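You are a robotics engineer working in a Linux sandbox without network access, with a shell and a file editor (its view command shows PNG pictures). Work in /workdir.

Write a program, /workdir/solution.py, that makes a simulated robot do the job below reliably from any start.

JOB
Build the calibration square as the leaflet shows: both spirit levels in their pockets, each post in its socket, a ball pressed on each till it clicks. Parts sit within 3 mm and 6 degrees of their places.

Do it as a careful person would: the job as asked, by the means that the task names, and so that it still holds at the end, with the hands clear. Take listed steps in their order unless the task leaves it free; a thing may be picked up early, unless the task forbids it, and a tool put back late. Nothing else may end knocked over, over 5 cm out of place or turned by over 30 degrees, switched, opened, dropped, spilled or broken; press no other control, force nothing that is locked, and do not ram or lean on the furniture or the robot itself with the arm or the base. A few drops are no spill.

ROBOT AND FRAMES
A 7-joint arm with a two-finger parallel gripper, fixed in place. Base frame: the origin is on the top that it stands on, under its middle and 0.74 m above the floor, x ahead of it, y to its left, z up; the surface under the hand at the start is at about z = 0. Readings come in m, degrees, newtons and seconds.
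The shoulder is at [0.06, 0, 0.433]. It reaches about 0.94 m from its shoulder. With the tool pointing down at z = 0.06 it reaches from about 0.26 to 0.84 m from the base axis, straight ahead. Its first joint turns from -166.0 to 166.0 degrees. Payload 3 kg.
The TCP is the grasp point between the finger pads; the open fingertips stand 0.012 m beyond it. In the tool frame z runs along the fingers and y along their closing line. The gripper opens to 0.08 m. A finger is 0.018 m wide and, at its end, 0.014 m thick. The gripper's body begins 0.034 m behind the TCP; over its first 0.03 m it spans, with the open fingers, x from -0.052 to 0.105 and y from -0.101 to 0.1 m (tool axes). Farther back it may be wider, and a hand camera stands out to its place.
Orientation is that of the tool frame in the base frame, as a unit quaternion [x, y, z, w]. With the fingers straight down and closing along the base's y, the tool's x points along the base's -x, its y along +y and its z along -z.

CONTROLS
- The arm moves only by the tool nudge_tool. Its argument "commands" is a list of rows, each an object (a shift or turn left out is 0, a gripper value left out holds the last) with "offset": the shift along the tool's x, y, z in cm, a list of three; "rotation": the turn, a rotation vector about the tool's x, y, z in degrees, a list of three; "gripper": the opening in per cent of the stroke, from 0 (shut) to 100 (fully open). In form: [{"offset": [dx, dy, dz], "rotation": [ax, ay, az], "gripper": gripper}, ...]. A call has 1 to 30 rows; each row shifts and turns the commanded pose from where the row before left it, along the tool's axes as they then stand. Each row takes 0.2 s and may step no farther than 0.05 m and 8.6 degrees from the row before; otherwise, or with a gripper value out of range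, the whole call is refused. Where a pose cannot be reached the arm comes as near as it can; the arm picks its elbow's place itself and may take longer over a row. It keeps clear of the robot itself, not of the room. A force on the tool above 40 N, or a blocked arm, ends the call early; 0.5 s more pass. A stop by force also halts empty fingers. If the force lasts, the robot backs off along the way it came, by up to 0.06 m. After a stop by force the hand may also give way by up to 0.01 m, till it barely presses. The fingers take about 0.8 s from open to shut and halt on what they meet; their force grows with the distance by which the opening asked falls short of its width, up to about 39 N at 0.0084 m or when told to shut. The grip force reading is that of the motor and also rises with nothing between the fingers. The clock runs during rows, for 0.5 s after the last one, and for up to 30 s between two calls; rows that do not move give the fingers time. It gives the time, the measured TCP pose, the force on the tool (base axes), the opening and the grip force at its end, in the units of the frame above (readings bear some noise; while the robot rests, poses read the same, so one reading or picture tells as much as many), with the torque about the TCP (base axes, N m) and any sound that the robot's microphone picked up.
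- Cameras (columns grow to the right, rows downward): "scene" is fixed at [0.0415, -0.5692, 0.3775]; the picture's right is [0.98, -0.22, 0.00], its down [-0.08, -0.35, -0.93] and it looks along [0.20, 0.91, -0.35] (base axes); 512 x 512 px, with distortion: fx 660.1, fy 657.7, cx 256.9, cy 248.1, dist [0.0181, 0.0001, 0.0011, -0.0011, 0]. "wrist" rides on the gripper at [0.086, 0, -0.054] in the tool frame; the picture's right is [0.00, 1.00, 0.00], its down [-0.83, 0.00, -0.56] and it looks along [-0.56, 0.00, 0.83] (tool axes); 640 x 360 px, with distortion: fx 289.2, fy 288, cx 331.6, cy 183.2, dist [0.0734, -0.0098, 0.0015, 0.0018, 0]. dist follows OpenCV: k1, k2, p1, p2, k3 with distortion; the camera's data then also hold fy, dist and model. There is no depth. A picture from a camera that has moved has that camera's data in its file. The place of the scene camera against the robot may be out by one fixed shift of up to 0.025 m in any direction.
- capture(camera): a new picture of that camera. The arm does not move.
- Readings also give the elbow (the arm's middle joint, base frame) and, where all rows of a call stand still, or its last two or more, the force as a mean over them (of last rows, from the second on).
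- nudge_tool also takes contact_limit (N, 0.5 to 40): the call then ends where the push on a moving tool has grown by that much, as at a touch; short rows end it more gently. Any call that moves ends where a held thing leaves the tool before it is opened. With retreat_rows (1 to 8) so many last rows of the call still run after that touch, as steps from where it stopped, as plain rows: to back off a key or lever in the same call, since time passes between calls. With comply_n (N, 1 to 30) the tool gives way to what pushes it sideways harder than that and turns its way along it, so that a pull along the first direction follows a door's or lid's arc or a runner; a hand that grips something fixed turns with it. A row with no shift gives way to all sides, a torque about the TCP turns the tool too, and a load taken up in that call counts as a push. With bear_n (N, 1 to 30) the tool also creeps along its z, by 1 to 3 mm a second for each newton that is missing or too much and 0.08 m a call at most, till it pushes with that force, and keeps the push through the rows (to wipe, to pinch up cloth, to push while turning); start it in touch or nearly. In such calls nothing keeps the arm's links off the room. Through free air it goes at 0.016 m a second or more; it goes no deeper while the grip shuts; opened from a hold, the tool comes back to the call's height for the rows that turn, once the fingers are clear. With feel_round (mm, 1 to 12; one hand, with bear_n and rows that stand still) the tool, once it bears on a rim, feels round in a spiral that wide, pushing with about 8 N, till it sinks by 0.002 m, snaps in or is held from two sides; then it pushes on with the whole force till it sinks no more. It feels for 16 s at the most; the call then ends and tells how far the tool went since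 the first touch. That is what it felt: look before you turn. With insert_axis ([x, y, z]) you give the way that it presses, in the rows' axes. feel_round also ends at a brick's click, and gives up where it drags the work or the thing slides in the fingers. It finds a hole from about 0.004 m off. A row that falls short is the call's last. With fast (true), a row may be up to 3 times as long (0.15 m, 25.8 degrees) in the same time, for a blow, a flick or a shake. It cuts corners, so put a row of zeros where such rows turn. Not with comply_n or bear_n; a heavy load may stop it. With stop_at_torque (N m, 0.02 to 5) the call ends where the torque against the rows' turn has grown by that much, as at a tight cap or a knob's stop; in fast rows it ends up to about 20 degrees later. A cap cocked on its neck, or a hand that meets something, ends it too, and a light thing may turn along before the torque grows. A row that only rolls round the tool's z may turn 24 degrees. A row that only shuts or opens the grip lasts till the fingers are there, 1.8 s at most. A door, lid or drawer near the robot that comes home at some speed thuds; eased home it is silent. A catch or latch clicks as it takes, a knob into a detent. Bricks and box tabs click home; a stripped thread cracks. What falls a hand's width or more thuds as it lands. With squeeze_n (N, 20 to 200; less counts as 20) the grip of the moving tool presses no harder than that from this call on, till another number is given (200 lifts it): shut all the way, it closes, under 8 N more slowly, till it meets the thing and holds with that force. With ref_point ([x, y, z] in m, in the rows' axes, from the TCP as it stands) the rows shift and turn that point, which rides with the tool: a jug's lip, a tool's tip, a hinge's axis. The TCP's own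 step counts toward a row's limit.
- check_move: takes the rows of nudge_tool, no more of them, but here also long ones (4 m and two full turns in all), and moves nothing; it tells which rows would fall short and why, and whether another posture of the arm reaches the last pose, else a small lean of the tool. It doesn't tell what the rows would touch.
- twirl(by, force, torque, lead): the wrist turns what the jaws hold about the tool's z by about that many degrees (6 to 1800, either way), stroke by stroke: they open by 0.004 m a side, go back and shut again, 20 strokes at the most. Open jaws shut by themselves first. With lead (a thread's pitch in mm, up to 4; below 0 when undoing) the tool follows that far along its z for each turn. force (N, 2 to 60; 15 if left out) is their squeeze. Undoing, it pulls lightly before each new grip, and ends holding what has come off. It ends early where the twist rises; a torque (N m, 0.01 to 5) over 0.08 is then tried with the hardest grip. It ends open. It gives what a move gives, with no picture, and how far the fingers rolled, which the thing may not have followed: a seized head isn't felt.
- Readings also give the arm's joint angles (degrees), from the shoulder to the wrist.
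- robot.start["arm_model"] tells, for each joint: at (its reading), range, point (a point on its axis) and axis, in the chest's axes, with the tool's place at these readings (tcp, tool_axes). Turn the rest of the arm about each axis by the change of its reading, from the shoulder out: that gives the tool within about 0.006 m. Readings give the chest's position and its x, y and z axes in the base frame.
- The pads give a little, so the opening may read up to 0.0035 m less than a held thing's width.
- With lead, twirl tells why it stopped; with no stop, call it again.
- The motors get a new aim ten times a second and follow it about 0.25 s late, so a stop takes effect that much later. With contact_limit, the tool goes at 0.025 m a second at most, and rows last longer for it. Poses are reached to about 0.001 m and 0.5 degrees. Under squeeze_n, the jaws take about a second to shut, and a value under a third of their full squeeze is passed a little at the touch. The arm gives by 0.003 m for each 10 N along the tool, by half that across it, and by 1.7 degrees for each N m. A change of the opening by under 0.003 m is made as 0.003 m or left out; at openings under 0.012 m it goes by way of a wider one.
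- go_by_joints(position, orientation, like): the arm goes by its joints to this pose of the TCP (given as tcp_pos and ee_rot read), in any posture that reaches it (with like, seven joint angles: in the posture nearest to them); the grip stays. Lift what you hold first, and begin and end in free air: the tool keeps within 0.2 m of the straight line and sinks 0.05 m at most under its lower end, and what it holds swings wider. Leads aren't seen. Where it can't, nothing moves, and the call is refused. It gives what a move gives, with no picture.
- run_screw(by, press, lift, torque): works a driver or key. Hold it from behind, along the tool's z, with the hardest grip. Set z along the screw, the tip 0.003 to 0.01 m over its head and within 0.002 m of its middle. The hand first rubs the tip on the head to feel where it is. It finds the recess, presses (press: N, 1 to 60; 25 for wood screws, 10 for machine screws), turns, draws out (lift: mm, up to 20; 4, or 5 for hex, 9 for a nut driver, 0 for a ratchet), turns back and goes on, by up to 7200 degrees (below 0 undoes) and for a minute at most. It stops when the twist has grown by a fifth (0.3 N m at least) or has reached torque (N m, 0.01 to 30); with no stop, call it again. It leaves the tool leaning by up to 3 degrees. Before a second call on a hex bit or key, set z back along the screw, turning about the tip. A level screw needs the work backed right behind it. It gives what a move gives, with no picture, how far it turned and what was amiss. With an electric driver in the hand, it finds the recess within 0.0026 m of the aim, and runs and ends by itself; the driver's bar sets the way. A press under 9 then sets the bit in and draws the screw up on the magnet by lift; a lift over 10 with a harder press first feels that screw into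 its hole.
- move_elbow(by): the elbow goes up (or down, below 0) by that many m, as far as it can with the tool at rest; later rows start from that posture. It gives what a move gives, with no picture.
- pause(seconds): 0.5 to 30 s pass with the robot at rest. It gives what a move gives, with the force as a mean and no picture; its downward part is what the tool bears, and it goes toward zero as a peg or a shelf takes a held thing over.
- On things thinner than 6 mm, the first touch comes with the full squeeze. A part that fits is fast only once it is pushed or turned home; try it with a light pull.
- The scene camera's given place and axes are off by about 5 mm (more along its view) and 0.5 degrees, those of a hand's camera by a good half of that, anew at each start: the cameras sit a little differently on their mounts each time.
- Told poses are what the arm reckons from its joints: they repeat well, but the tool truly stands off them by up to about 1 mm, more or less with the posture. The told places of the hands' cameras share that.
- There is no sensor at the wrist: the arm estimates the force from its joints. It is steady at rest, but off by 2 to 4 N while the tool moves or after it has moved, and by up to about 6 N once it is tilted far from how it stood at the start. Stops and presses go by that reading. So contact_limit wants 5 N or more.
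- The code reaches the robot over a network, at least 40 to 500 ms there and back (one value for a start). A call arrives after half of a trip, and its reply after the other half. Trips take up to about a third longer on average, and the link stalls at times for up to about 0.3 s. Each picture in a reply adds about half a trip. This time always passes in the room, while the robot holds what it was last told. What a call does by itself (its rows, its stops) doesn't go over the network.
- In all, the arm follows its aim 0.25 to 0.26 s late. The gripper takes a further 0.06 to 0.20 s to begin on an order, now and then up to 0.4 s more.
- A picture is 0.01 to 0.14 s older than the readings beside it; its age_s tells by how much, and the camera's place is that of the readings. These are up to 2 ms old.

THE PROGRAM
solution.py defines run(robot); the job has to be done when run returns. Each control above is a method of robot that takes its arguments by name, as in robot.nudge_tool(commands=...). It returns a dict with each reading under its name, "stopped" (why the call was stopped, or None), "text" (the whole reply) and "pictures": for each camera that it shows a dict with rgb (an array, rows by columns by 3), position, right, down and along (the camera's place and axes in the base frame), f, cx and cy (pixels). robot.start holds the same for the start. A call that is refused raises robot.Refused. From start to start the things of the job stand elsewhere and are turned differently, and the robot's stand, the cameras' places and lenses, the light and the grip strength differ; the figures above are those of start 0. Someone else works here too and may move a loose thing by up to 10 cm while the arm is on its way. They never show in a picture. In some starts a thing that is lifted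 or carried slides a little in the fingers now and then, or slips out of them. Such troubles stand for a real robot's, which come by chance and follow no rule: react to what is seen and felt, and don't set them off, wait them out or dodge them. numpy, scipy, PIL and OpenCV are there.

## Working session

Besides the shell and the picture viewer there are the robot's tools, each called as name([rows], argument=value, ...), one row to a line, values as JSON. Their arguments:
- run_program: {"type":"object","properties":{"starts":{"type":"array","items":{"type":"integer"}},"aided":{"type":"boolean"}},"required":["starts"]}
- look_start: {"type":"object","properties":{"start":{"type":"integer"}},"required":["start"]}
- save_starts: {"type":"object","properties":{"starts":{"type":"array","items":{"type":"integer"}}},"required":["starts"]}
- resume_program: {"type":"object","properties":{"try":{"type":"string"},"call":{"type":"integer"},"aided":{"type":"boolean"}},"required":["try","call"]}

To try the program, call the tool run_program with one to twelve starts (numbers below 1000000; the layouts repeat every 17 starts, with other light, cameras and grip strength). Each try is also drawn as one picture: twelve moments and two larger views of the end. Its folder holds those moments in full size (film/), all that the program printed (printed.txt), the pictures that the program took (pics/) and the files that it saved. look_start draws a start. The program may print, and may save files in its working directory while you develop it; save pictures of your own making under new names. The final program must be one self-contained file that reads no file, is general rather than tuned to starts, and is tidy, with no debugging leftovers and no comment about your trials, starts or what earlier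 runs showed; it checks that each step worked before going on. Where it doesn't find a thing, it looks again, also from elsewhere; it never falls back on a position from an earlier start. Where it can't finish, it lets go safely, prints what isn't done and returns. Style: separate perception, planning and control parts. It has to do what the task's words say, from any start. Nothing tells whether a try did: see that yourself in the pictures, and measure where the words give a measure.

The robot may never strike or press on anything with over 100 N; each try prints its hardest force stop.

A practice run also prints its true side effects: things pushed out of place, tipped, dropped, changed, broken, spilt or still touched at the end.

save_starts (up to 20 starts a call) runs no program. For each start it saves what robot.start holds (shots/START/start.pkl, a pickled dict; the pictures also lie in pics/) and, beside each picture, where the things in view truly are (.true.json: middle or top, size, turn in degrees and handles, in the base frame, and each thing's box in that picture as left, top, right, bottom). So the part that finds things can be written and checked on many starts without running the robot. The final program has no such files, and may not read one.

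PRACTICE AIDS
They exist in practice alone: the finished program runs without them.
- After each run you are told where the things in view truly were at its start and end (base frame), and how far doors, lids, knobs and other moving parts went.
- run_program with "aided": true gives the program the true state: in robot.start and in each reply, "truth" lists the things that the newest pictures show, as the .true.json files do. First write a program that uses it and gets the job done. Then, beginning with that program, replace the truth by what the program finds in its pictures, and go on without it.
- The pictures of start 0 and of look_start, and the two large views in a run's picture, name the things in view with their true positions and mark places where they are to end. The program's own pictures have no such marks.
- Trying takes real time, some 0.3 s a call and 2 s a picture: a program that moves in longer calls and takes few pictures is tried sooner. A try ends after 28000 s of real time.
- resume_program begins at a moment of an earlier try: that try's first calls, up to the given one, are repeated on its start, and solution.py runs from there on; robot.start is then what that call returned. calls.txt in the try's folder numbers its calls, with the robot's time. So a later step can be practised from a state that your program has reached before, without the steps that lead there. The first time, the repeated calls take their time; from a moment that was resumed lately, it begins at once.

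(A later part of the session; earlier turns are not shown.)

```bash
cd /workdir/dev; cat src/32_parts.py; cat new_collar.py; cat ce2.py
```

```text
# ----- Finding the parts -----

WELL_SEEN = 0.55
BALL_LIKE = 0.4
COLLAR_EVIDENCE = 1.3


def occluders(world, part=None):
    """What may hide a part: all other solids, shrunk so that they do not hide what merely touches them."""
    return STAND + world.solids(part).grown(-0.001)


def best_views(views, point, blockers, count=6):
    """The views that show a point from nearest by."""
    showing = [view for view in views if view.sees(point[None], blockers, border=8)[0]]
    return sorted(showing, key=lambda view: np.linalg.norm(view.eye - point))[:count]


def resting_pose(world, part, T):
    """The nearest pose in which a post or a level can rest, and how far it may be from that; T if it may be propped on something."""
    x, y, z = T[:3, 3]
    floor, lean = world.floor_under(T[None, :3, 3])[0], lean_of(T)
    alone = clearance(part.body.at(T[None]), STAND + world.solids(part))[0] > 0.006
    if part.kind == "post" and lean < np.radians(8):
        heights = np.array([SPIGOT, POST_BOARD_TOP, SOCKET_TOP])
        return pose((x, y, heights[np.abs(heights - z).argmin()])), [0.004, 0.004, 0.001, 0.012, 0.012, 0]
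    if part.kind == "post" and (alone or (abs(lean - np.pi / 2) < np.radians(5) and abs(z - floor - POST_RADIUS) < 0.004)):
        return pose_along((x, y, floor + POST_RADIUS), T[:3, 2] * (1, 1, 0)), [0.004, 0.004, 0.001, 0.01, 0.01, 0.1]
    if part.kind == "level" and abs(T[2, 0]) < (0.8 if alone else 0.1) and (alone or abs(z - floor - LEVEL_HALF[2]) < 0.004):
        roll = np.round(np.arctan2(T[2, 1], T[2, 2]) / (np.pi / 2)) * np.pi / 2
        return flat_pose(x, y, floor + LEVEL_HALF[2], yaw_of(T)) @ pose(turn=roll * EX), [0.004, 0.004, 0.001, 0, 0, 0.1]
    return T, [0.003, 0.003, 0.003, 0.1, 0.1, 0.1]


def blob_rays(view, colour):
    """The rays through the middles of the patches of one colour."""
    _, _, stats, middles = cv2.connectedComponentsWithStats(view.mask(colour).astype(np.uint8))
    middles = middles[1:][stats[1:, cv2.CC_STAT_AREA] >= 8]
    return view.rays(middles) if len(middles) else np.zeros((0, 3))


def coloured_spots(views, colour, blockers):
    """Places near the table that show a colour in two views or more, those seen most often first."""
    rays, points = [(view.eye, blob_rays(view, colour)) for view in views], [np.zeros((0, 3))]
    for (eye_a, rays_a), (eye_b, rays_b) in combinations(rays, 2):
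        meeting, miss = meeting_points(eye_a, rays_a[:, None], eye_b, rays_b[None])
        points.append(meeting[(miss < 0.008) & (meeting[..., 2] > -0.008) & (meeting[..., 2] < 0.15)])
    points, spots = np.vstack(points), []
    points = points[blockers.distance(points) > 0.008]
    while len(points) and len(spots) < 5:
        close = np.linalg.norm(points[:, None] - points, axis=2) < 0.014
        group = close[close.sum(1).argmax()]
        spots.append(np.median(points[group], axis=0))
        points = points[~group]
    return spots


def painted_surface(part):
    """Points on the coloured faces of a level or a post, and their normals, each as long as its patch is large."""
    if part.kind == "level":
        normals = np.repeat([EY, -EY, UP, -UP], 6, axis=0)
        return LEVEL_HALF[1] * normals + np.tile([-0.017, -0.012, -0.007, 0.007, 0.012, 0.017], 4)[:, None] * EX, normals
    length, round_ = POST_LENGTH[part.colour], circle(1.0, 0, count=6)
    points = [POST_RADIUS * round_ + share * length * UP for share in (0.1, 0.3, 0.5, 0.7, 0.9)] + [0.0042 * round_ + length * UP]
    return np.vstack(points), np.vstack(5 * [round_ * length / 0.013] + [np.tile(UP, (6, 1))])


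def colour_fill(views, part, poses, blockers):
    """For each pose, the share of the part that shows its colour. Faces seen at a slant count little, for they mirror the room."""
    poses = np.asarray(poses)
    points, normals = (vectors @ np.swapaxes(poses[:, :3, :3], 1, 2) for vectors in painted_surface(part))
    points += poses[:, None, :3, 3]
    hits, seen = 0.15, 0.5
    for view in views:
        weight = np.maximum((unit(normals) * unit(view.eye - points)).sum(2), 0) ** 3 * np.linalg.norm(normals, axis=2)
        weight[weight > 0] *= view.sees(points[weight > 0], blockers)
        hits = hits + (weight * sample(view.mask(part.colour), view.project(points))).sum(1)
        seen = seen + weight.sum(1)
    return hits / seen


def fit_coloured(world, part, views, guess, reaches=(6, 4, 2.5, 2), least_fill=0.14):
    """The pose of a level or a post near `guess`; no support unless the outline is filled with its colour."""
    start, spread = resting_pose(world, part, guess)
    fit = fit_outlines(views, part.outlines[:1], start, spread, occluders(world, part), reaches)
    return fit if colour_fill(views, part, [fit.pose], occluders(world, part))[0] > least_fill else Fit(guess, 0.0, fit.seen)


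def post_holes(world):
    """The mouths of the frame's sockets and of the post board's holes."""
    holes = [apply(world.frame.pose, (*socket, SOCKET_TOP)) for socket in SOCKETS.values()]
    if world.post_board.pose is not None:
        holes += [apply(world.post_board.pose, (x, 0, POST_BOARD_TOP)) for x in BOARD_STATIONS]
    return np.array(holes)


def likely_poses(world, part, spot):
    """Sets of poses that a level or a post with its middle near `spot` may have, the likeliest set first."""
    level_axes = circle(1.0, 0, count=72)[:36]
    floor = world.floor_under(spot[None])[0]
    if part.kind == "level":
        along = pose(turn=-np.pi / 2 * EY)
        yield [pose_along((*spot[:2], floor + LEVEL_HALF[2]), axis) @ along for axis in level_axes]
    else:
        along = pose(-POST_LENGTH[part.colour] / 2 * UP)
        yield [pose(min(post_holes(world), key=lambda hole: np.linalg.norm(hole - spot)))]
        yield [pose_along((*spot[:2], floor + POST_RADIUS), axis) @ along for axis in level_axes]
    yield [pose_along(spot, axis) @ along for axis in directions(1200)[:600]]


def fit_at_spot(world, part, views, spot):
    """The best fit of a level or a post whose middle is near `spot`."""
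    blockers, best = occluders(world, part), Fit(None, 0.0, 0.0)
    for handicap, poses in zip((0, 0.08, 0.16), likely_poses(world, part, spot)):
        fill = colour_fill(views, part, poses, blockers)
        if fill.max() > 0.4 and best.support < 0.75:
            fit = fit_coloured(world, part, views, poses[fill.argmax()], (8, 6, 4, 2.5, 2), 0.5)
            best = fit if fit.support - handicap > best.support else best
    if part.kind == "post" and best.support and lean_of(best.pose) > np.radians(45):
        ends = (best.pose, best.pose @ pose(POST_LENGTH[part.colour] * UP, np.pi * EY))
        best = best._replace(pose=max(ends, key=lambda T: steel_contrast(views, part, T, blockers)))
    return best


def steel_contrast(views, post, T, blockers):
    """The mean contrast along the outlines of a post's spigot and pin, which tells its two ends apart."""
    contrasts = [edge_offsets(view, shade, view.project(apply(T, points)), normals, 1.0)[1] for view in views
                 for shade, _, points, normals in list(visible_contours(view, post.outlines, T, blockers))[1:] if len(points)]
    return np.minimum(np.concatenate(contrasts), 4 * EDGE_CONTRAST).mean() if contrasts else 0.0


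def edge_directions(flat):
    """The edges of a laid-out picture as complex numbers whose angle is twice their direction."""
    flat = cv2.GaussianBlur(np.log(flat + 8), (0, 0), 0.6)
    slope = cv2.Sobel(flat, -1, 1, 0, scale=1 / 8) + 1j * cv2.Sobel(flat, -1, 0, 1, scale=1 / 8)
    return (slope ** 2 / (np.abs(slope) + 1e-6) / (np.abs(slope) + 0.025)).mean(2)


def round_spots(world, views):
    """Places on the table, the boards and the frame that are ringed by edges as a ball is, the roundest first."""
    cell, spots = 0.002, []
    patch = ground_grid((0, 0), 0.02, cell, 0)
    offset = patch[..., 1] + 1j * patch[..., 0]
    ring = np.exp(-((np.abs(offset) - BALL_RADIUS - 0.0005) / 0.002) ** 2)
    kernel = ring * np.exp(2j * np.angle(offset)) / ring.sum()
    for place, reach, floor in ((world.frame, 0.8, 0.0), (world.frame, 0.25, BAR_TOP),
                                (world.ball_board, 0.12, BALL_BOARD_TOP), (world.post_board, 0.12, POST_BOARD_TOP)):
        if place.pose is not None:
            grid = ground_grid(place.pose[:3, 3], reach, cell, floor + BALL_HEIGHT)
            edges, weights = mosaic(views, lambda view: view.rgb, grid, world.tall_solids(), edge_directions)
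            roundness = sum(cv2.filter2D(take(edges).astype(np.float32), -1, take(kernel).astype(np.float32)) for take in (np.real, np.imag))
            peaks = (roundness == cv2.dilate(roundness, np.ones((7, 7)))) & (roundness > 0.1) & (weights > 0.1)
            points = grid[peaks]
            borne = (floor == 0) | (place.body.at(place.pose).distance(points) < BALL_HEIGHT + 0.0005)
            free = borne & (world.floor_under(points) <= floor) & (world.solids(world.ball_board, world.post_board).distance(points) > 0.004)
            spots += zip(roundness[peaks][free], points[free])
    return [spot for _, spot in sorted(spots, key=lambda item: -item[0])[:40]]


def across_sight(view, centres):
    """For each centre: the ray to it, and two unit vectors across that ray."""
    ray = unit(centres - view.eye)[:, None]
    right = unit(np.cross(ray, UP + 1e-6 * EX))
    return ray, right, np.cross(right, ray)


def ball_shading(view, centres, blockers):
    """How well the picture round each centre matches a grey ball lit from above, over its own soft shadow."""
    u, v = ground_grid((0, 0), 1.8, 0.2, 0).reshape(-1, 3).T[:2]
    u, v = u[np.hypot(u, v) < 1.85], v[np.hypot(u, v) < 1.85]
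    ray, right, above = across_sight(view, centres)
    across = u[:, None] * right + v[:, None] * above
    height = across[..., 2] - ray[..., 2] * np.sqrt(np.maximum(1 - u * u - v * v, 0))
    to_floor = across - ray * (across[..., 2:] + BALL_HEIGHT / BALL_RADIUS) / np.minimum(ray[..., 2:], -0.1)
    inside = np.clip((1.08 - np.hypot(u, v)) / 0.16, 0, 1)
    expected = inside * (0.71 + 0.36 * height) + (1 - inside) * (1 - 1.1 / (to_floor ** 2).sum(2) ** 2)
    points = centres[:, None] + BALL_RADIUS * across
    rgb = sample(view.rgb, view.project(points))
    light = rgb.mean(2)
    usual = np.percentile(light[:, inside == 1], 70, axis=1, keepdims=True)
    black, grey = light < 0.4 * usual, (np.ptp(rgb, axis=2) < 0.17 * light + 4) & (rgb[..., 1] < 1.05 * light + 2)
    middle = len(centres) // 2
    behind = centres[middle] + 0.9 * BALL_RADIUS * to_floor[middle]
    shown = view.sees(points[middle], blockers) & ((inside == 1) | ~blockers.hide(view.eye, behind))
    weight = shown * (grey | (inside == 1)) * ~black + 1e-9
    a, b = (values - np.average(values, 1, weight, keepdims=True) for values in (light, expected))
    match = (weight * a * b).sum(1) / np.sqrt((weight * (a * a + (0.025 * usual) ** 2)).sum(1) * (weight * b * b).sum(1) + 1e-9)
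    plain = (grey | black)[:, inside == 1].mean(1) - np.maximum(black[:, inside == 1].mean(1) - 0.35, 0)
    return match * plain ** 2 * (usual[:, 0] > 0.25 * WHITE)


def ball_rim(view, centres, blockers):
    """For each centre, how much of a ball's outline round it lies on a sharp edge."""
    _, right, above = across_sight(view, centres)
    ring = circle(BALL_RADIUS, 0, count=64)
    points = centres[:, None] + ring[:, :1] * right + ring[:, 1:2] * above
    pixels = view.project(points)
    outward = unit(pixels - pixels.mean(1, keepdims=True))
    step = sum(weight * sample(view.rgb, pixels + offset * outward) for offset, weight in ((-3, -0.5), (-1, 1.5), (1, -1.5), (3, 0.5)))
    contrast = np.sqrt((step.reshape(len(centres), -1, 4, 3).mean(2) ** 2).mean(2))
    shown = view.sees(points[len(centres) // 2], blockers).reshape(-1, 4).all(1)
    return np.clip(contrast / EDGE_CONTRAST - 0.4, 0, 1) @ shown / max(shown.sum(), len(shown) / 2)


def fit_ball(world, ball, views, guess):
    """Where a ball rests near `guess`, by its shading and its rim. The support is how much more it is like a ball there than beside."""
    blockers, centre = occluders(world, ball), guess[:3, 3]

    def mean(measure, centres):
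        scores = [measure(view, centres.reshape(-1, 3), blockers) for view in views]
        return np.average(scores, 0, [sharpness(view.eye, centre) for view in views]).reshape(centres.shape[:-1])

    centres = ground_grid(centre, 0.008, 0.0005, centre[2])
    shading = zoom(mean(ball_shading, centres[::4, ::4]), len(centres) / len(centres[::4]), order=1)
    centre = centres.reshape(-1, 3)[(shading + mean(ball_rim, centres)).argmax()]
    around = np.insert(circle(0.011, centre[2], centre[:2], 16), 8, centre, axis=0)
    likeness = (mean(ball_shading, around) + mean(ball_rim, around)) / 2
    return Fit(shifted(guess, centre - guess[:3, 3]), likeness[8] - max(0.0, np.delete(likeness, 8).max()) / 2, 1.0)


def collar_pose(world, ball, views, T):
    """T turned so that the ball's collar covers the most black. Unless that is much, it lies as in T if the views allow it, or stands."""
    centre, blockers = T[:3, 3], occluders(world, ball)
    collar = np.vstack([circle(0.0025, -BALL_HEIGHT, count=6), circle(0.0043, -BALL_HEIGHT, count=12), circle(0.0052, -0.0092, count=18)])
    facing = np.vstack([np.tile(-UP, (18, 1)), circle(1.0, 0, count=18)])
    poses = np.array([pose_along(centre, axis) for axis in directions(900)])
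    points, normals = (vectors @ np.swapaxes(poses[:, :3, :3], 1, 2) for vectors in (collar, facing))
    dark_things, areas = STAND + FRAME_BARS.at(world.frame.pose), []
    for view in views:
        ray = unit(centre - view.eye)
        off_ball = np.linalg.norm(np.cross(points, ray), axis=2) > BALL_RADIUS + 0.0004
        flat = (centre + points).reshape(-1, 3)
        before_dark = (dark_things + view.fingers).grown(0.001).hide(view.eye, flat + 0.05 * ray).reshape(off_ball.shape)
        shown = view.sees(flat, blockers).reshape(off_ball.shape) & np.where(off_ball, ~before_dark, points @ ray < 0)
        usual = np.percentile(sample(view.shade("light"), view.project(centre + 0.008 * directions(40))), 70)
        light, brown = (sample(view.shade(shade), view.project(centre + points)) for shade in ("light", "wood"))
        blackness = np.clip((0.45 - (light + 2 * np.maximum(brown, 0)) / usual) / 0.15, -1, 1)
        areas.append((shown * blackness * np.maximum(-normals @ ray, 0)).sum(1))
    black = np.average(areas, 0, [sharpness(view.eye, centre) for view in views])
    standing, lying = lean_of(poses) < np.radians(45), lean_of(poses) > np.radians(63)
    as_before = lying & (poses[:, :3, 2] @ T[:3, 2] > np.cos(np.radians(10)))
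    if black[lying].max() > max(0.0, black[standing].max()) + COLLAR_EVIDENCE:
        return poses[lying][black[lying].argmax()]
    return T if (black[as_before] > -COLLAR_EVIDENCE / 2).any() else pose(centre)


def bubble_pose(world, level, views, T):
    """T rolled about the level's length so that z leaves the face with the bubble, or else the face seen least."""
    blockers, options = occluders(world, level), [T @ pose(turn=k * np.pi / 2 * EX) for k in (0, 1, -1, 2)]
    marks = np.array([(x, y, LEVEL_HALF[2]) for x in (0, -0.013, 0.013) for y in (-0.0012, 0.0012)])
    scores = []
    for option in options:
        points, score = apply(option, marks), 0.0
        for view in views:
            facing = unit(view.eye - points[0]) @ option[:3, 2]
            if facing > 0.3 and view.sees(points, blockers).all():
                rgb = sample(view.rgb, view.project(points))
                paleness = rgb[:, 2] / (rgb[:, 1] + 1)
                score += (paleness[:2].mean() - paleness[2:].mean() - 0.08) * facing * sharpness(view.eye, points[0])
        scores.append(score)
    return options[int(np.argmax(scores))]


def fit_raised_ball(world, ball, views, guess):
    """The pose of a ball on a post near `guess`; no support unless its outline is filled with grey."""
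    fit = fit_outlines(views, ball.outlines[:1], guess, [0.002] * 3 + [0] * 3, occluders(world, ball), (4, 2.5, 2))
    inside = fit.pose[:3, 3] + 0.7 * BALL_RADIUS * directions(80)
    rgb = np.vstack([sample(view.rgb, view.project(inside[view.sees(inside, occluders(world, ball))])) for view in views])
    return fit if (np.ptp(rgb, axis=1) < 0.25 * rgb.mean(1) + 4).sum() > 0.85 * len(rgb) else fit._replace(support=0.0)


def fit_part(world, part, views, guess):
    """The pose of a level, a post or a ball near `guess`."""
    if part.kind != "ball":
        return fit_coloured(world, part, views, guess)
    return (fit_raised_ball if guess[2, 3] > SOCKET_TOP + POST_LENGTH["red"] else fit_ball)(world, part, views, guess)


def turned_as_seen(world, part, views, T):
    """T turned so that its z axis shows which side a ball or a level turns up."""
    return {"ball": collar_pose, "level": bubble_pose}[part.kind](world, part, views, T) if part.kind != "post" else T


def find_coloured(world, part, views):
    """Finds a level or a post: in the holes that show its colour, or wherever else that colour shows."""
    blockers, fits = occluders(world, part), []
    spots = coloured_spots(views, part.colour, blockers.grown(-0.008) + world.tall_solids())
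    if part.kind == "post":
        holes = post_holes(world)
        fill = colour_fill(views, part, [pose(hole) for hole in holes], blockers)
        spots = [hole + POST_LENGTH[part.colour] / 2 * UP for hole in holes[fill > 0.4]] + spots
    for spot in spots:
        showing = best_views(views, spot, blockers)
        if len(showing) >= 2 and not any(fit.support > 0.75 for fit in fits):
            fits.append(fit_at_spot(world, part, showing, spot))
    fits = [fit for fit in fits if fit.support > WELL_SEEN and blockers.distance(part.body.at(fit.pose).poses[:1, :3, 3])[0] > 0]
    if fits:
        T = best_fit(fits).pose
        part.pose = turned_as_seen(world, part, best_views(views, T[:3, 3], blockers), T)


def find_balls(world, wanted, views):
    found = []
    for spot in round_spots(world, views):
        showing = best_views(views, spot, occluders(world), 4)
        if len(showing) >= 2 and np.linalg.norm(showing[0].eye - spot) < 0.55 and within_reach(spot[None])[0]:
            found.append((fit_ball(world, wanted[0], showing, pose(spot)), showing))
    for fit, showing in sorted(found, key=lambda item: -item[0].support):
        vacant = world.solids(world.ball_board, world.post_board).distance(fit.pose[None, :3, 3])[0] > 0.005
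        if wanted and vacant and fit.support > BALL_LIKE:
            ball = wanted.pop(0)
            ball.pose = collar_pose(world, ball, showing, fit.pose)


def within_reach(points):
    """Whether these places on the table are neither too far for the arm nor well under its stand."""
    covered = Boxes(STAND.poses[:1], STAND.halves[:1] + (-0.03, -0.03, 1)).distance(points) == 0
    return (np.linalg.norm(points - SHOULDER, axis=1) < 1.02) & ~covered


from scipy.ndimage import gaussian_filter
E=lambda k,d: float(os.environ.get(k,d))
def collar_scores(world, ball, views, centre):
    """matched filter version"""
    blockers, axes, cell = occluders(world, ball), directions(500).astype(np.float32), 0.0006
    u, v = np.moveaxis(ground_grid((0, 0), 0.017, cell, 0), 2, 0)[:2]
    dark_things, scores = STAND + FRAME_BARS.at(world.frame.pose), []
    for view in views:
        ray, right, above = (x[0, 0] for x in across_sight(view, centre[None]))
        q = (u[..., None] * right + v[..., None] * above).astype(np.float32)
        r2 = (u * u + v * v).astype(np.float32)
        qa, ra = np.einsum('ijk,hk->hij', q, axes), (axes @ ray).astype(np.float32)[:, None, None] + 1e-6
        ends = ((-BALL_HEIGHT - qa) / ra, (-0.0077 - qa) / ra)
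        half = np.sqrt(np.maximum((qa * ra) ** 2 - (1 - ra * ra) * (r2 - qa * qa - COLLAR_RADIUS ** 2), 0))
        enter = np.maximum(np.minimum(*ends), (qa * ra - half) / (1 - ra * ra))
        leave = np.minimum(np.maximum(*ends), (qa * ra + half) / (1 - ra * ra))
        cover = (enter < np.minimum(leave, np.where(r2 < BALL_RADIUS ** 2, -np.sqrt(np.abs(BALL_RADIUS ** 2 - r2)), 1))).astype(np.float32)
        flat = (centre + q).reshape(-1, 3)
        shown = view.sees(flat, blockers).reshape(u.shape) & ((r2 < BALL_RADIUS ** 2) | ~(dark_things + view.fingers).grown(0.001).hide(view.eye, flat + 0.05 * ray).reshape(u.shape))
        pixel = np.linalg.norm(view.eye - centre) / view.focal[0]
        light = sample(view.shade("light"), view.project(centre + q))
        base = cv2.morphologyEx(light, cv2.MORPH_CLOSE, cv2.getStructuringElement(cv2.MORPH_ELLIPSE, (int(E('K',9)),) * 2))
        usual = np.percentile(light[r2 < 0.008 ** 2], 70)
        dark = np.maximum(1 - light / np.maximum(base, 1), (r2 < E('RA',.0095)**2) * np.clip(E('A',.5) - light / usual, 0, 1) * 3).clip(0, .7)
        tol = E('TOL',.0006)
        dark = gaussian_filter(dark, tol / cell)
        c = 0.6 * gaussian_filter(cover, (0, *2 * [np.hypot(tol, E('PX',1.2) * pixel) / cell]))
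        under = np.clip(gaussian_filter(cover[axes[:,2]>np.cos(np.radians(E('L',25)))].max(0), E('G',2))*E('M',2),0,1)
        scores.append((shown * (1-under) * c * (dark - E('D0',.04) - E('H',.3) * c)).sum((1, 2)) * (cell / 0.001) ** 2)
    s=np.average(scores, 0, [sharpness(view.eye, centre) for view in views])
    return axes, np.where(axes[:,2]<.5,s,0)
from ce import *
def one(r):
    w,b=world_of(r); V=[unpack(x) for x in r['views']]; t0=time.process_time()
    axes,s=collar_scores(w,b,V,r['T'][:3,3]); lean=np.degrees(np.arccos(axes[:,2])); ly=lean>60
    return s[ly].max()-max(0,s[lean<35].max()),lean[ly][s[ly].argmax()],time.process_time()-t0
if __name__=='__main__':
    R=rows(); R=[r for i,r in enumerate(R) if r['truth']['tilt']>45 or i%int(E('EV',2))==0]; A=np.array(Pool(2).map(one,R)); t=np.array([r['truth']['tilt'] for r in R]); top=t>45
    print(len(R),'top',top.sum(),'S top pct',np.percentile(A[top,0],[0,5,10,20,50]).round(2),'upright',np.percentile(A[~top,0],[50,90,98,99,100]).round(2),'lean err p50,90',np.percentile(np.abs(A[top,1]-t[top]),[50,90]).round(),'cpu %.2f'%A[:,2].mean())
    if 'v' in sys.argv:
        o=np.argsort(A[:,0]); lo=[k for k in o if top[k]][:15]; hi=[k for k in o[::-1] if not top[k]][:15]; ims=[]
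        for k in lo+hi: im=crops(R[k],120); cv2.putText(im,'%.2f'%A[k,0],(2,112),0,.5,(255,0,0),1); ims.append(im)
        sheet(ims,3)
```

```bash
cd /workdir/dev; cat src/34_tracking.py src/42_looking.py
```

```text
# ----- Keeping the world up to date -----

def refit(world, thing, views, guess):
    """A thing's fit to the views near the pose `guess`, or None if they show too little of that place."""
    blockers, middle = occluders(world, thing), apply(guess, thing.body.poses[0, :3, 3])
    showing = views if thing is world.frame else best_views(views, middle, blockers, 4 if thing in world.parts else 12)
    if sum(sharpness(view.eye, middle) for view in showing) < 0.5:
        return None
    if thing in world.parts:
        fit = fit_part(world, thing, showing, guess)
    else:
        fit = fit_outlines(showing, thing.outlines, flat_pose(*guess[:2, 3], 0, yaw_of(guess)), [0.004, 0.004, 0.0003, 0, 0, 0.03], blockers, (5, 3, 2))
    return fit if fit.seen * len(showing) > 0.35 else None


def check_thing(world, thing, views):
    """Refines a thing's pose from the views that show it; forgets the pose if they show that it is not there."""
    fit = refit(world, thing, views, thing.pose)
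    if fit is None:
        return
    if fit.support < {"ball": BALL_LIKE, "level": 0.6, "post": 0.5}.get(thing.kind, 0.4):
        thing.forget()
    elif thing in world.parts:
        thing.pose = turned_as_seen(world, thing, best_views(views, thing.middle, occluders(world, thing), 4), fit.pose)
    else:
        thing.pose = fit.pose


def sits_at(world, part, place, view):
    """Whether one view shows the part within 3 mm and 6 degrees of the place; None if it cannot tell."""
    fit = refit(world, part, [view], place.holder.pose @ place.offset)
    if fit is None:
        return None
    askew = np.linalg.norm(turn_between(place.pose, fit.pose)) if part.kind == "level" else lean_of(fit.pose)
    least_support, reach = {"level": (0.85, 0.003), "post": (0.35, 0.003), "ball": (0.35, 0.005)}[part.kind]
    return fit.support > least_support and gap_between(fit.pose, place.pose) < reach and askew < np.radians(6)


def check_place(world, place, views):
    """Frees a place that the views show without its part, and notes a missing part that they show in it."""
    part = place.occupant or next((part for part in place.parts if part in world.missing and part.last_seen is not None), None)
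    if part is None or not place.ready or any(other.pose is not None and other is not part and gap_between(other.pose, place.pose) < 0.01 for other in place.parts):
        return
    showing = best_views(views, place.pose[:3, 3], occluders(world, part), 4)
    verdicts = [sits_at(world, part, place, view) for view in showing]
    if part.place is place and verdicts.count(False) >= 2 and verdicts.count(True) <= (part.kind == "level"):
        part.forget()
    elif part.place is None and verdicts.count(True) > max(1, verdicts.count(False)):
        part.pose = turned_as_seen(world, part, showing, place.pose)
        part.place = place if part.kind != "ball" and lean_of(part.pose) < 0.1 else None


def update_world(world, views, calibrate=False):
    """Checks the known things against fresh views and looks in them for the others."""
    if world.frame.pose is not None and not calibrate:
        check_thing(world, world.frame, views)
    if world.frame.pose is None or calibrate:
        find_frame(world, views, calibrate)
    if world.frame.pose is None:
        return
    if world.leaflet.pose is None:
        find_leaflet(world, views)
    world.settle()
    for thing in [world.post_board, world.ball_board] + world.parts:
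        if thing.pose is not None and thing.place is None:
            check_thing(world, thing, views)
    for place in world.places:
        check_place(world, place, views)
    if world.post_board.pose is None or world.ball_board.pose is None:
        find_boards(world, views)
    for part in sorted(world.levels + list(world.posts.values()), key=lambda part: -POST_LENGTH.get(part.colour, 0)):
        if part in world.missing:
            find_coloured(world, part, views)
    world.settle()
    lost_balls = [ball for ball in world.balls if ball in world.missing]
    if lost_balls:
        find_balls(world, lost_balls, views)


def is_gone(world, thing, view):
    """Whether this view plainly does not show a thing where it was."""
    fit = refit(world, thing, [view], thing.pose)
    return fit is not None and fit.support < (0.35 if thing.kind == "ball" else 0.25)


def in_any_shade(outlines):
    """These outlines, to be fitted to edges of any kind: less choosy, but true where a part's flank mirrors the room."""
    return [outline._replace(shade="any") for outline in outlines]


def track(world, thing, views):
    """A finer fit of the thing that the hand is nearing, to the views from its way. It keeps its spin about its own axis."""
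    start, blockers = thing.pose, occluders(world, thing)
    if thing.kind == "ball":
        rough = fit_part(world, thing, views[:2], start)
        fine = fit_outlines(views[1:], thing.outlines[:1], rough.pose, [0.001] * 3 + [0] * 3, blockers, (4, 2.5, 2)) if views[1:] else rough
        return rough._replace(pose=fine.pose)
    flat = thing not in world.parts or (thing.kind == "level" and np.abs(start[2, 1:3]).max() > 0.999)
    turns = [0, 0, 0.05] if flat else [0.015, 0.015, 0] if lean_of(start) < np.radians(8) else [0.03, 0.03, 0.05]
    return fit_outlines(views, thing.outlines[:1] if thing in world.parts else thing.outlines, start,
                        [0.003, 0.003, 0.001] + turns, blockers, (7, 4, 2.5, 2))


def lies_as_thought(world, part, views):
    """Whether these near views agree on which side a part turns up. If not, the part's pose is put right."""
    seen = turned_as_seen(world, part, views, part.pose)
    agree = seen[:3, 2] @ part.pose[:3, 2] > np.cos(np.radians(25))
    part.pose = part.pose if agree else seen
    return agree


def colour_cover(view, part, poses):
    """For each pose, how many pixels of the part's colour its outline covers, less a share of all that it covers."""
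    mask, covers = view.mask(part.colour), []
    for T in poses:
        ring = cv2.convexHull(view.project(apply(T, part.outlines[0].points)).astype(np.float32))
        shape = cv2.fillConvexPoly(np.zeros(mask.shape, np.uint8), np.round(8 * ring).astype(np.int32), 1, shift=3)
        covers.append((cv2.mean(mask, shape)[0] - 0.15) * cv2.countNonZero(shape))
    return np.array(covers)


def slipped_poses(view, hold, down):
    """The likeliest poses that a held part may have come to: slid, swung down round the grip, or shifted along its length."""
    part, start, grip, closing = hold.part, view.tool @ hold.offset, view.tool[:3, 3], view.tool[:3, 1]
    if part.kind == "ball":
        return [shifted(start, drop * down) for drop in np.arange(-0.006, 0.007, 0.003)]
    poses, swings, length = [], [start], start[:3, 0 if part.kind == "level" else 2]
    if abs(length @ down) < 0.9 and abs(length @ closing) < 0.5:
        middle = apply(start, part.body.poses[0, :3, 3])
        pivot = middle + (grip - middle) @ length * length
        axis = np.copysign(1, np.cross(middle - pivot, down) @ closing) * closing
        swings = [pose(pivot, angle * axis) @ shifted(start, -pivot) for angle in np.radians(np.arange(0, 49, 3))]
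        poses = [shifted(start, shift * length) for shift in np.arange(-0.012, 0.013, 0.002)]
    poses += [shifted(T, drop * down) for T in swings for drop in np.arange(0, 0.022, 0.002)]
    poses = [T for T in poses if part.body.at(T).distance(grip[None])[0] < FINGERTIP]
    return [poses[k] for k in np.argsort(-colour_cover(view, part, poses))[:6]]


def fit_hold(view, hold):
    """How a part now sits between the fingers, and the support for that. It is taken to have stayed put unless it plainly has not."""
    part, start, closing = hold.part, view.tool @ hold.offset, view.tool[:3, 1]
    outlines = part.outlines if part.kind == "ball" else in_any_shade(part.outlines)
    down = unit((UP @ closing) * closing - UP)
    axes = np.column_stack([np.cross(closing, down), closing, down])

    def fit_from(T, slide, swing):
        return fit_outlines([view], outlines, T, [0.0004, 0.001, slide, 0.02, swing, 0.02], reaches=(5, 3, 2), axes=axes)

    stayed, moved = fit_from(start, 0.0004, 0.015), [fit_from(T, 0.002, 0.03) for T in slipped_poses(view, hold, down)]
    fits = [stayed] + [fit for fit in moved if fit.support > WELL_SEEN]
    strain = [6 * gap_between(start, fit.pose) + 0.2 * np.linalg.norm(turn_between(start, fit.pose)) for fit in fits]
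    merit = np.array([fit.support + 0.07 * (fit is stayed) for fit in fits]) - strain
    if part.kind != "ball":
        cover = colour_cover(view, part, [fit.pose for fit in fits])
        merit += cover / max(cover.max(), 200)
    fit = fits[merit.argmax()]
    return fit._replace(pose=inverse(view.tool) @ fit.pose)


# ----- Where to look -----

UNSEEN_ROOM = Boxes.spanning(((-1.2, 1.2), (-1.2, 1.2), (0, 0.28)))
LOOKOUT_HEIGHT = 0.38
FULL_COVER = 1.2

Lookout = namedtuple("Lookout", "tool joints cover")


def obstacles(world):
    """What the arm has to keep clear of; till the tall leaflet is found, that is all the room near the table."""
    return world.solids() if world.leaflet.pose is not None else UNSEEN_ROOM


def hand_boxes(world, opening):
    return PALM + finger_boxes(opening) + (world.hold.body if world.hold else Boxes())


def panorama(tool):
    """Tool poses that turn the camera all round, high over the place where the tool is."""
    position = np.append(tool[:2, 3], max(tool[2, 3], LOOKOUT_HEIGHT))
    heading = np.arctan2(position[1], position[0] - SHOULDER[0])
    return [tool_pose(position, heading + np.radians(turn), np.radians(5)) for turn in (95, 180, 270, 360)]


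def cover(view, points, blockers):
    """How much a view tells of each point on the table."""
    return view.sees(points, blockers, border=12) * np.minimum(sharpness(view.eye, points), 0.6 * FULL_COVER)


def lookouts(world, centre):
    """Free tool poses round `centre` from which to view the table, and their joints."""
    reach, heights = (0.2, [LOOKOUT_HEIGHT]) if world.leaflet.pose is None else (0.42, [0.22, 0.34])
    spots = np.vstack([ground_grid(centre, reach, 0.1, z).reshape(-1, 3) for z in heights])
    radius = np.linalg.norm((spots - SHOULDER)[:, :2], axis=1)
    spots = spots[(np.linalg.norm((spots - centre)[:, :2], axis=1) < reach + 0.01) & (radius > 0.3) & (radius < 0.72)]
    if world.leaflet.pose is not None:
        spots = spots[apply(inverse(world.leaflet.pose), spots)[:, 1] < 0]
    tools = np.array([tool_pose(spot, np.radians(yaw), np.radians(12)) for spot in spots for yaw in range(0, 360, 60)])
    joints, reached = solve_joints(tools)
    free = reached & (body_clearance(joints, hand_boxes(world, STROKE), obstacles(world)) >= ROOMY) & (posture_cost(joints) < 1.5)
    return tools[free], joints[free]


def plan_looks(world, views, hints, joints, count):
    """The next few lookouts: those that add most to what the views tell of the places where things are likely."""
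    centre = world.frame.pose[:3, 3] if world.frame.pose is not None else views[0].tool[:3, 3]
    known = np.array([thing.middle for thing in world.things if thing.pose is not None and thing is not world.leaflet] + [centre])
    points = ground_grid(centre, 0.72, 0.04, 0.01).reshape(-1, 3)
    points = points[within_reach(points)]

    def nearness(anchors, width):
        return np.exp(-np.linalg.norm((points[:, None] - anchors)[..., :2], axis=2).min(1) ** 2 / (2 * width ** 2))

    interest = 0.3 * nearness(centre[None], 0.3) + nearness(known, 0.1) + (12 * nearness(np.array(hints), 0.08) if hints else 0)
    doubtful = [part.middle for part in world.parts if part.pose is not None and part.place is None and not hints]
    points, interest = np.vstack([points, *doubtful]), np.append(interest, np.full(len(doubtful), 12.0))
    if world.leaflet.pose is None:
        points, interest = np.vstack([points, circle(0.38, 0.13, centre[:2])]), np.append(interest, np.full(32, 10.0))
    points, interest = points[interest > 0.05], interest[interest > 0.05]
    blockers = world.tall_solids()
    covered = sum(cover(view, points, blockers) for view in views)
    options = [Lookout(tool, posture, cover(views[0].from_tool(tool), points, blockers)) for tool, posture in zip(*lookouts(world, centre))]
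    eyes, chosen = [view.eye for view in views], []

    def worth(option):
        eye = (option.tool @ CAMERA_IN_TOOL)[:3, 3]
        gain = interest @ (np.exp(-2 * covered / FULL_COVER) * (1 - np.exp(-2 * option.cover / FULL_COVER)))
        return gain * min(1.0, np.linalg.norm(eyes - eye, axis=1).min() / 0.08) / (1 + 0.04 * np.abs(option.joints - joints).sum())

    while options and len(chosen) < count:
        chosen.append(max(options, key=worth))
        covered, joints = covered + chosen[-1].cover, chosen[-1].joints
        eyes.append((chosen[-1].tool @ CAMERA_IN_TOOL)[:3, 3])
    return chosen
```

```bash
cd /workdir/dev; cat src/50_control.py src/52_hand.py src/60_job.py
```

```text
# =============================================================================================
# Control
# =============================================================================================

class Setback(Exception):
    """A step did not work out; the job looks at how things stand and tries again. `blame` adds to the cost of the way taken."""
    blame = 3.0


class Mismatch(Setback):
    """Things have been seen to lie otherwise than planned; the job only has to plan anew."""
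    blame = 0.0


class Unreachable(Mismatch):
    """The arm cannot go the way that was planned."""
    blame = np.inf


class Arm:
    """The robot's controls in terms of tool poses in the base frame."""

    MAX_ROWS = 30

    def __init__(self, robot):
        self.robot = robot
        self.reply = robot.start
        self.aim = self.tool
        self.camera = Camera()
        self.clicks = 0

    @property
    def tool(self):
        return pose(self.reply["tcp_pos"], Rotation.from_quat(self.reply["ee_rot"]).as_rotvec())

    @property
    def joints(self):
        return np.radians(self.reply["joint angles"])

    @property
    def opening(self):
        return self.reply["grip_width"]

    @property
    def force(self):
        return np.array(self.reply.get("mean force", self.reply["ft_force"]))

    def _send(self, control, **arguments):
        """Makes one call; tells whether it ran to its end."""
        try:
            self.reply = getattr(self.robot, control)(**arguments)
        except self.robot.Refused as refusal:
            raise Unreachable(f"the robot refused: {refusal}") from None
        self.clicks += sum(line.startswith("heard") and ("snap" in line or "click" in line) for line in self.reply["text"].splitlines())
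        return not self.reply["stopped"] and "out of reach" not in self.reply["text"]

    def look(self):
        """A new view. It also tells where the tool is, more finely than the readings; later moves count from there."""
        view = self.camera.view(self.robot.capture(camera="wrist")["pictures"]["wrist"], self.opening)
        self.aim = view.tool
        return view

    def follow(self, route, goal):
        """Goes by the joints through the postures of a route, in short legs, and ends at the pose `goal`."""
        stops = [self.joints]
        for posture in route:
            legs = int(np.ceil(np.max(np.abs(posture - stops[-1]) / np.radians([45, 35, 60, 45, 90, 60, 200]))))
            if np.abs(posture - stops[-1]).max() > np.radians(1):
                stops += list(np.linspace(stops[-1], posture, legs + 1)[1:])
        tools = [link_frames(posture)[-1] for posture in stops[1:-1]] + [goal]
        for posture, tool in zip(stops[1:] or stops, tools):
            arrived = self._send("go_by_joints", position=tool[:3, 3].tolist(), like=np.degrees(posture).tolist(),
                                 orientation=Rotation.from_matrix(tool[:3, :3]).as_quat().tolist())
            self.aim = tool if arrived else self.tool
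            if not arrived:
                raise Setback(f"the arm stopped on its way: {self.reply['stopped']}")

    def _rows(self, goals, step):
        rows = []
        for start, goal in zip([self.aim, *goals], goals):
            turn, shift = turn_between(start, goal), goal[:3, 3] - start[:3, 3]
            count = int(max(1, np.ceil(np.linalg.norm(shift) / step), np.ceil(np.linalg.norm(turn) / np.radians(5))))
            rows += [{"offset": (100 * shift / count @ (start @ pose(turn=turn * k / count))[:3, :3]).tolist(),
                      "rotation": np.degrees(turn / count).tolist()} for k in range(count)]
        return rows

    def can_slide(self, *goals):
        return "would fall short: row" not in self.robot.check_move(commands=self._rows(goals, 0.015)[:self.MAX_ROWS])["text"]

    def slide(self, *goals, step=0.015, touch=None):
        """Moves the tool along straight lines, `step` per row; tells whether it got through untouched."""
        rows, limit = self._rows(goals, step), {} if touch is None else {"contact_limit": touch}
        for first in range(0, len(rows), self.MAX_ROWS):
            if not self._send("nudge_tool", commands=rows[first:first + self.MAX_ROWS], **limit):
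                self.aim = self.tool
                return False
        self.aim = goals[-1]
        return True

    def feel_round(self):
        """Bears down lightly and feels round in a spiral till the held part sinks into its hole."""
        self.slide(shifted(self.aim, -0.001 * UP))
        self._send("nudge_tool", commands=[{}] * 5, bear_n=4, feel_round=4, insert_axis=(-UP @ self.aim[:3, :3]).tolist())
        self.aim = self.tool

    def grip(self, opening):
        self._send("nudge_tool", commands=[{"gripper": 100 * min(opening / STROKE, 1)}])


class Hand:
    """Takes parts and puts them in, steering by the wrist camera. Each step raises a Setback if it did not work."""

    TOUCH, BUMP, HARDEST_PRESS = 6.0, 10.0, 34.0
    HOPS = 0.0015 * np.array([(1, 0), (-1, 0), (0, 1), (0, -1), (1, 1), (1, -1), (-1, 1), (-1, -1), (2, 0), (-2, 0)])
    ROUTE_MARGINS = (0.024, 0.015, 0.008)
    SAFE_HEIGHT = 0.2

    def __init__(self, arm, world):
        self.arm, self.world = arm, world
        self.way = None

    @property
    def boxes(self):
        return hand_boxes(self.world, self.arm.opening)

    def travel(self, joints, tool, low=False):
        for margin in self.ROUTE_MARGINS:
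            route = plan_route(self.arm.joints, joints, self.boxes, obstacles(self.world), margin, low)
            if route is not None:
                return self.arm.follow(route, tool)
        raise Unreachable("there is no free route")

    def rise(self):
        """Goes up to where the hand is over all parts, wherever they may be."""
        if self.arm.tool[2, 3] < self.SAFE_HEIGHT - 0.01:
            joints = raised_posture(self.arm.joints, self.SAFE_HEIGHT)
            self.travel(joints, link_frames(joints)[-1])

    def look(self):
        """A view past the held part, whose seat in the fingers is measured anew."""
        self.check_hold()
        view, hold = self.arm.look(), self.world.hold
        if hold is not None:
            fit = fit_hold(view, hold)
            hold.offset = fit.pose if fit.support > 0.3 else hold.offset
        return view.past(hold)

    def check_hold(self):
        hold = self.world.hold
        if hold is not None and self.arm.opening < hold.width / 2:
            hold.part.last_seen, self.world.hold = self.arm.tool[:3, 3], None
            raise Setback(f"the {hold.part.name} slipped out of the fingers")

    def _expect(self, things, view):
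        """Sees that these things are still where they were."""
        gone = [thing for thing in things if is_gone(self.world, thing, view)]
        for thing in gone:
            if thing.place is None:
                thing.forget()
        if gone:
            raise Setback(f"the {gone[0].name} is no longer where it was")

    def _arrive(self, way):
        """Goes to the hover of a way, and sees there that the loose things round it have not been moved."""
        self.travel(way.joints, way.stop(1), low=self.world.hold is not None)
        self.way, view = way, self.look()
        loose = [thing for thing in self.world.things if thing.pose is not None and thing.place is None and thing is not self.world.leaflet]
        self._expect([thing for thing in loose if np.linalg.norm(thing.middle - way.tool[:3, 3]) < 0.2], view)
        if not self.arm.can_slide(way.stop(0), way.tool):
            raise Unreachable("the arm cannot go down here")
        return view

    def _lower(self, *goals):
        if not self.arm.slide(*goals, touch=self.BUMP):
            self.check_hold()
            raise Setback("the hand met something on its way down")

    def _follow(self, thing, views):
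        """Tracks a thing; gives the motion that carries its old pose into the new one."""
        before, fit = thing.pose, track(self.world, thing, views)
        if fit.support < 0.25:
            if thing.place is None:
                thing.forget()
            raise Setback(f"the {thing.name} is not where it seemed to be")
        thing.pose = fit.pose
        if thing is self.world.frame:
            self.world.settle()
        return fit.pose @ inverse(before)

    def _steer(self, tool):
        """Moves the end of the present way, as long as its plan still holds."""
        if gap_between(tool, self.way.tool) > 0.007 or np.linalg.norm(turn_between(tool, self.way.tool)) > np.radians(8):
            raise Mismatch("things lie otherwise than planned")
        self.way = replace(self.way, tool=tool)

    def take(self, way):
        arm, part = self.arm, way.hold.part
        arm.grip(way.opening)
        views = [self._arrive(way)]
        self._steer(self._follow(part, views) @ self.way.tool)
        self._lower(self.way.stop(0.25))
        views.append(self.look())
        self._expect([part], views[-1])
        self._steer(self._follow(part, views) @ self.way.tool)
        if not lies_as_thought(self.world, part, views):
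            raise Mismatch(f"the {part.name} is turned otherwise than it seemed")
        self._lower(self.way.stop(0), self.way.tool)
        views.append(self.look())
        self._steer(self._follow(part, views) @ self.way.tool)
        miss = (inverse(arm.aim) @ self.way.tool)[:3, 3]
        if abs(miss[1]) > 0.0006:
            self._lower(arm.aim @ pose(miss[1] * EY))
        offset = inverse(arm.aim) @ self.way.tool @ way.hold.offset
        arm.grip(0)
        if not -0.004 < arm.opening - way.hold.width < 0.003:
            part.forget()
            raise Setback(f"the fingers did not shut on the {part.name}")
        part.pose, self.world.hold = None, replace(way.hold, offset=offset)
        self.way = lowered(self.world, self.way, self.boxes)
        self.back_off()
        self.look()

    def put(self, way):
        place, hold, part = way.place, self.world.hold, way.hold.part
        seat = inverse(place.pose) @ way.tool @ way.hold.offset
        views = [self._arrive(lowered(self.world, way, self.boxes))]
        for share in (0.45, 0, None):
            if place.holder is not None:
                self._expect([place.holder], views[-1])
                self._follow(place.holder, views)
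            self._steer(place.pose @ seat @ inverse(hold.offset))
            if share is not None:
                self._lower(self.way.stop(share))
                views.append(self.look())
        hold.chances -= 1
        self._insert(part, place)
        self.arm.grip(way.opening)
        part.pose, self.world.hold = place.pose @ seat, None
        if part in place.parts:
            part.pose, part.place = place.pose, place
        self.way = replace(self.way, rise=way.rise)
        self.back_off()
        if part.place is place and sits_at(self.world, part, place, self.look()) is False:
            raise Setback(f"the {part.name} does not seem to sit right")

    def _insert(self, part, place):
        """Lowers the held part till it stands, feeling for the hole if it stands too high; a ball is then pressed onto its pin."""
        arm, seat, clicks = self.arm, self.way.tool, self.arm.clicks
        bottom = shifted(seat, -0.002 * UP if place.depth > 0.005 else 0)

        def sunk():
            self.check_hold()
            return arm.tool[2, 3] - seat[2, 3] < (min(0.8 * place.depth, 0.006) if place.depth else 0.008)

        arm.slide(bottom, step=0.0015, touch=self.TOUCH)
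        if part.kind == "ball" and place.depth:
            first_touch, ahead = arm.aim, flat_pose(0, 0, 0, yaw_of(seat))[:3, :2]
            for hop in self.HOPS:
                if sunk():
                    break
                over = shifted(first_touch, ahead @ hop + 0.003 * UP)
                arm.slide(shifted(arm.aim, 0.003 * UP), over, step=0.002)
                arm.slide(shifted(over, (bottom - over)[2, 3] * UP), step=0.002, touch=self.TOUCH)
        elif place.depth and not sunk():
            arm.feel_round()
        if not sunk():
            raise Setback(f"the {part.name} did not go in")
        if part.kind == "ball" and place.depth:
            self._press(clicks)

    def _press(self, clicks_before):
        """Presses straight down, a little harder each time, till it clicks. The arm gives twice as much along the tool as across."""
        arm = self.arm
        axes = arm.aim[:3, :3]
        push = -0.002 * axes @ ((0.5, 0.5, 1) * (UP @ axes))
        for _ in range(10):
            if arm.clicks > clicks_before or arm.force[2] > self.HARDEST_PRESS or not arm.slide(shifted(arm.aim, push)):
                break
        if arm.clicks == clicks_before:
            raise Setback("the ball did not click")

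    def back_off(self):
        """Goes back along the present way to its hover, with the fingers open unless they hold a part."""
        way, self.way, arm = self.way, None, self.arm
        if way is not None:
            if self.world.hold is None and arm.opening < way.opening - 0.003:
                arm.grip(way.opening)
            rise = way.stop(0)[2, 3] - arm.aim[2, 3]
            arm.slide(*([shifted(arm.aim, rise * UP)] if rise > 0 else []), way.stop(1), step=0.008)
        self.check_hold()


# =============================================================================================
# The job
# =============================================================================================

class Job:
    """Looks the table over, fills the places in the leaflet's order, and checks the work."""

    LOOKS_A_ROUND, ROUNDS = 3, 6
    TRIES_A_PLACE = 15

    def __init__(self, robot):
        self.arm, self.world = Arm(robot), World()
        self.hand = Hand(self.arm, self.world)
        self.avoided = []
        self.tries = dict.fromkeys(self.world.places, 0)
        self.once_filled = set()

    @contextmanager
    def noting_setbacks(self, doing):
        try:
            yield
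        except Setback as setback:
            print(f"{doing}: {setback}.")

    def survey(self):
        """Looks all round from high up, then from wherever that tells most."""
        views, tools = [self.arm.look()], panorama(self.arm.tool)
        self.arm.slide(shifted(self.arm.aim, (tools[0] - self.arm.aim)[:3, 3]), step=0.04)
        for tool, joints, reached in zip(tools, *solve_joints(np.array(tools))):
            with self.noting_setbacks("Looking round"):
                if reached:
                    self.arm.follow([joints], tool)
                    views.append(self.arm.look())
        update_world(self.world, views, calibrate=True)
        self.search([], self.world.things, views)

    def search(self, hints, wanted, survey_views=None):
        """Looks from one new place after another, near the hints first, till the wanted things and those just lost are found."""
        world, arm, surveying = self.world, self.arm, survey_views is not None
        if world.hold is None and arm.opening < STROKE - 0.005:
            arm.grip(STROKE)
        views = survey_views or [arm.look().past(world.hold)]
        for done in range(self.ROUNDS):
            lost = [thing for thing in world.missing if thing in wanted or thing.last_seen is not None]
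            if done > surveying and not lost:
                break
            where = hints + [thing.last_seen for thing in lost if thing.last_seen is not None]
            for lookout in plan_looks(world, views, where if done < self.ROUNDS // 2 else [], arm.joints, self.LOOKS_A_ROUND):
                with self.noting_setbacks("Looking round"):
                    self.hand.travel(lookout.joints, lookout.tool)
                    views.append(self.hand.look())
            update_world(world, views, calibrate=surveying)
        for thing in world.things:
            thing.last_seen = None

    def open_places(self):
        """The places that are still to fill and whose holders stand ready, in their order."""
        return [place for place in self.world.places if place.occupant is None and place.ready and self.tries[place] < self.TRIES_A_PLACE]

    def work_at(self, place):
        """Brings a part to the place, or a step nearer to it."""
        world = self.world
        if world.hold is None:
            way = plan_pick(world, place, self.avoided)
            if way is None:
                self.tries[place] += self.TRIES_A_PLACE // 3
                raise Setback("no part for it is in reach")
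            self.attempt(self.hand.take, way)
        way = way_to_put(world, world.hold, place, self.avoided) if world.hold.part in place.parts else None
        if way is not None:
            self.attempt(self.hand.put, way)
        else:
            self.set_down()
            self.search([self.arm.tool[:3, 3]], [])

    def set_down(self):
        way = way_to_stopover(self.world, self.world.hold, free_spots(self.world), self.avoided)
        if way is None:
            raise Setback("there is nowhere to put the part")
        self.attempt(self.hand.put, way)
        self.avoided.append((way.tool, Setback.blame))

    def attempt(self, step, way):
        """Takes a step along a way; a way that fails is shunned from then on."""
        try:
            step(way)
        except Setback as setback:
            self.avoided.append((way.tool, setback.blame))
            raise

    def build(self):
        """Fills the open places. One that was given up is tried again when another has been filled, for that may have made room."""
        while self.open_places():
            place = self.open_places()[0]
            self.tries[place] += 1
            try:
                self.work_at(place)
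            except Setback as setback:
                print(f"At {place.name}: {setback}.")
                self.recover(place, setback)
            if place.occupant is not None and place not in self.once_filled:
                self.once_filled.add(place)
                self.tries = {other: min(count, 2 * self.TRIES_A_PLACE // 3) for other, count in self.tries.items()}

    def recover(self, place, setback):
        """Backs off and, unless all is plain, looks how things stand."""
        spot = self.arm.tool[:3, 3]
        with self.noting_setbacks("Backing off"):
            self.hand.back_off()
            if isinstance(setback, Mismatch):
                return
            self.hand.rise()
        self.search([spot], place.parts + [place.holder])

    def let_go(self):
        """Sets down whatever is still in the hand, and takes the hand away."""
        for _ in range(3):
            with self.noting_setbacks("Letting go"):
                self.hand.back_off()
                if self.world.hold is not None:
                    self.set_down()
                self.hand.rise()
                return

    def run(self):
        self.survey()
        while self.open_places():
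            self.build()
            self.search([place.occupant.middle for place in self.world.places if place.occupant and place.ready], [])
        self.let_go()
        for place in self.world.places:
            if place.occupant is None or not place.ready:
                print(f"Not done: {place.name}.")


def run(robot):
    Job(robot).run()
```

```bash
cd /workdir/dev; cat ce.py; cat new_track.py; cat te.py
```

```text
# collar evaluation
from cs import *
from multiprocessing import Pool
if os.path.exists('new_collar.py'): exec(open('new_collar.py').read())
def rows(): return sum((pickle.load(open(f,'rb')) for f in sorted(glob.glob('/tmp/cs_0*.pkl'))),[])
def world_of(r):
    w=World()
    for t,p in zip(w.things,r['poses']): t.pose=p
    return w,w.things[r['k']]
def crops(r,k=160):
    out=[]
    for x in r['views'][:4]:
        v=unpack(x); u=v.project(r['T'][:3,3]); s=290*.02/np.linalg.norm(v.eye-r['T'][:3,3]); M=np.array([[k/2/s,0,k/2-u[0]*k/2/s],[0,k/2/s,k/2-u[1]*k/2/s]])
        out.append(cv2.warpAffine(np.clip(v.rgb*1.3,0,255).astype(np.uint8),M,(k,k),flags=cv2.INTER_CUBIC))
    im=np.hstack(out+[out[0]*0]*(4-len(out))); cv2.putText(im,'%s:%d t%d'%(r['run'],r['call'],r['truth']['tilt']),(2,12),0,.45,(255,0,0),1); return im
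if __name__=='__main__':
    R=rows(); top=[r for r in R if r['truth']['tilt']>45]; print(len(R),len(top))
    got=lambda r:np.degrees(lean_of(r['got']))
    miss=[r for r in top if got(r)<45]; false=[r for r in R if r['truth']['tilt']<=45 and got(r)>45]
    print('missed',len(miss),'false',len(false),'wrong lean',sum(abs(got(r)-r['truth']['tilt'])>25 for r in top if got(r)>45)); print(top[0]['truth'])
    sheet([crops(r,120) for r in (miss[::max(1,len(miss)//27)][:27]+false[:6])],3)
def track2(world, thing, views):
    start, blockers = thing.pose, occluders(world, thing)
    flat = thing not in world.parts or (thing.kind == "level" and np.abs(start[2, 1:3]).max() > 0.999)
    turns = [0, 0, 0.05] if flat else [0.015, 0.015, 0] if lean_of(start) < np.radians(8) else [0.03, 0.03, 0.05]
    rough = fit_outlines(views, thing.outlines[:1], start, [0.003, 0.003, 0.001] + turns, blockers, (7, 4, 2.5))
    fine = fit_outlines(views, in_any_shade(thing.outlines), rough.pose, [0.003, 0.003, 0.001] + turns, blockers, (2.5, 2))
    return rough._replace(pose=fine.pose)
FNS=[track,track2]
# evaluates track() variants on the collected calls
from he import *
from multiprocessing import Pool
if os.path.exists('new_track.py'): exec(open('new_track.py').read())
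def world_of(r):
    w=World()
    for t,p in zip(w.things,r['poses']): t.pose=p
    return w,w.things[r['k']]
def one(r):
    w,p=world_of(r); V=[unpack(x) for x in r['views']]; out=[]
    for fn in FNS:
        f=fn(w,p,V); out.append(np.append((centre(p,f.pose)-r['truth']['centre'])*1e3,f.support))
    eye=V[-1].eye; ray=unit(centre(p,f.pose)-eye); right=V[-1].tool[:3,1]
    return r['run'],p.name,r['call'],r['seated'],len(V),np.array([[o[:3]@ray,o[:3]@right,o[:3]@np.cross(ray,right),o[2],o[3]] for o in out])
if __name__=='__main__':
    rows=sum((pickle.load(open(f,'rb')) for f in sorted(glob.glob('/tmp/ts_0*.pkl'))),[])
    R=Pool(2).map(one,rows); pickle.dump(R,open('/tmp/te.pkl','wb'))
    for name in ['level']+list(POST_LENGTH):
        for seated in(False,True):
          for n in(1,3):
            A=np.array([r[5] for r in R if name in r[1] and r[3]==seated and r[4]==n])
            if len(A):
                print(name,'seated' if seated else 'loose',n,len(A),' | '.join('med %s sd %s sup5 %.2f'%(np.median(A[:,k,:4],0).round(1),np.percentile(np.abs(A[:,k,:4]-np.median(A[:,k,:4],0)),95,axis=0).round(1),np.percentile(A[:,k,4],5)) for k in range(len(FNS))))
```

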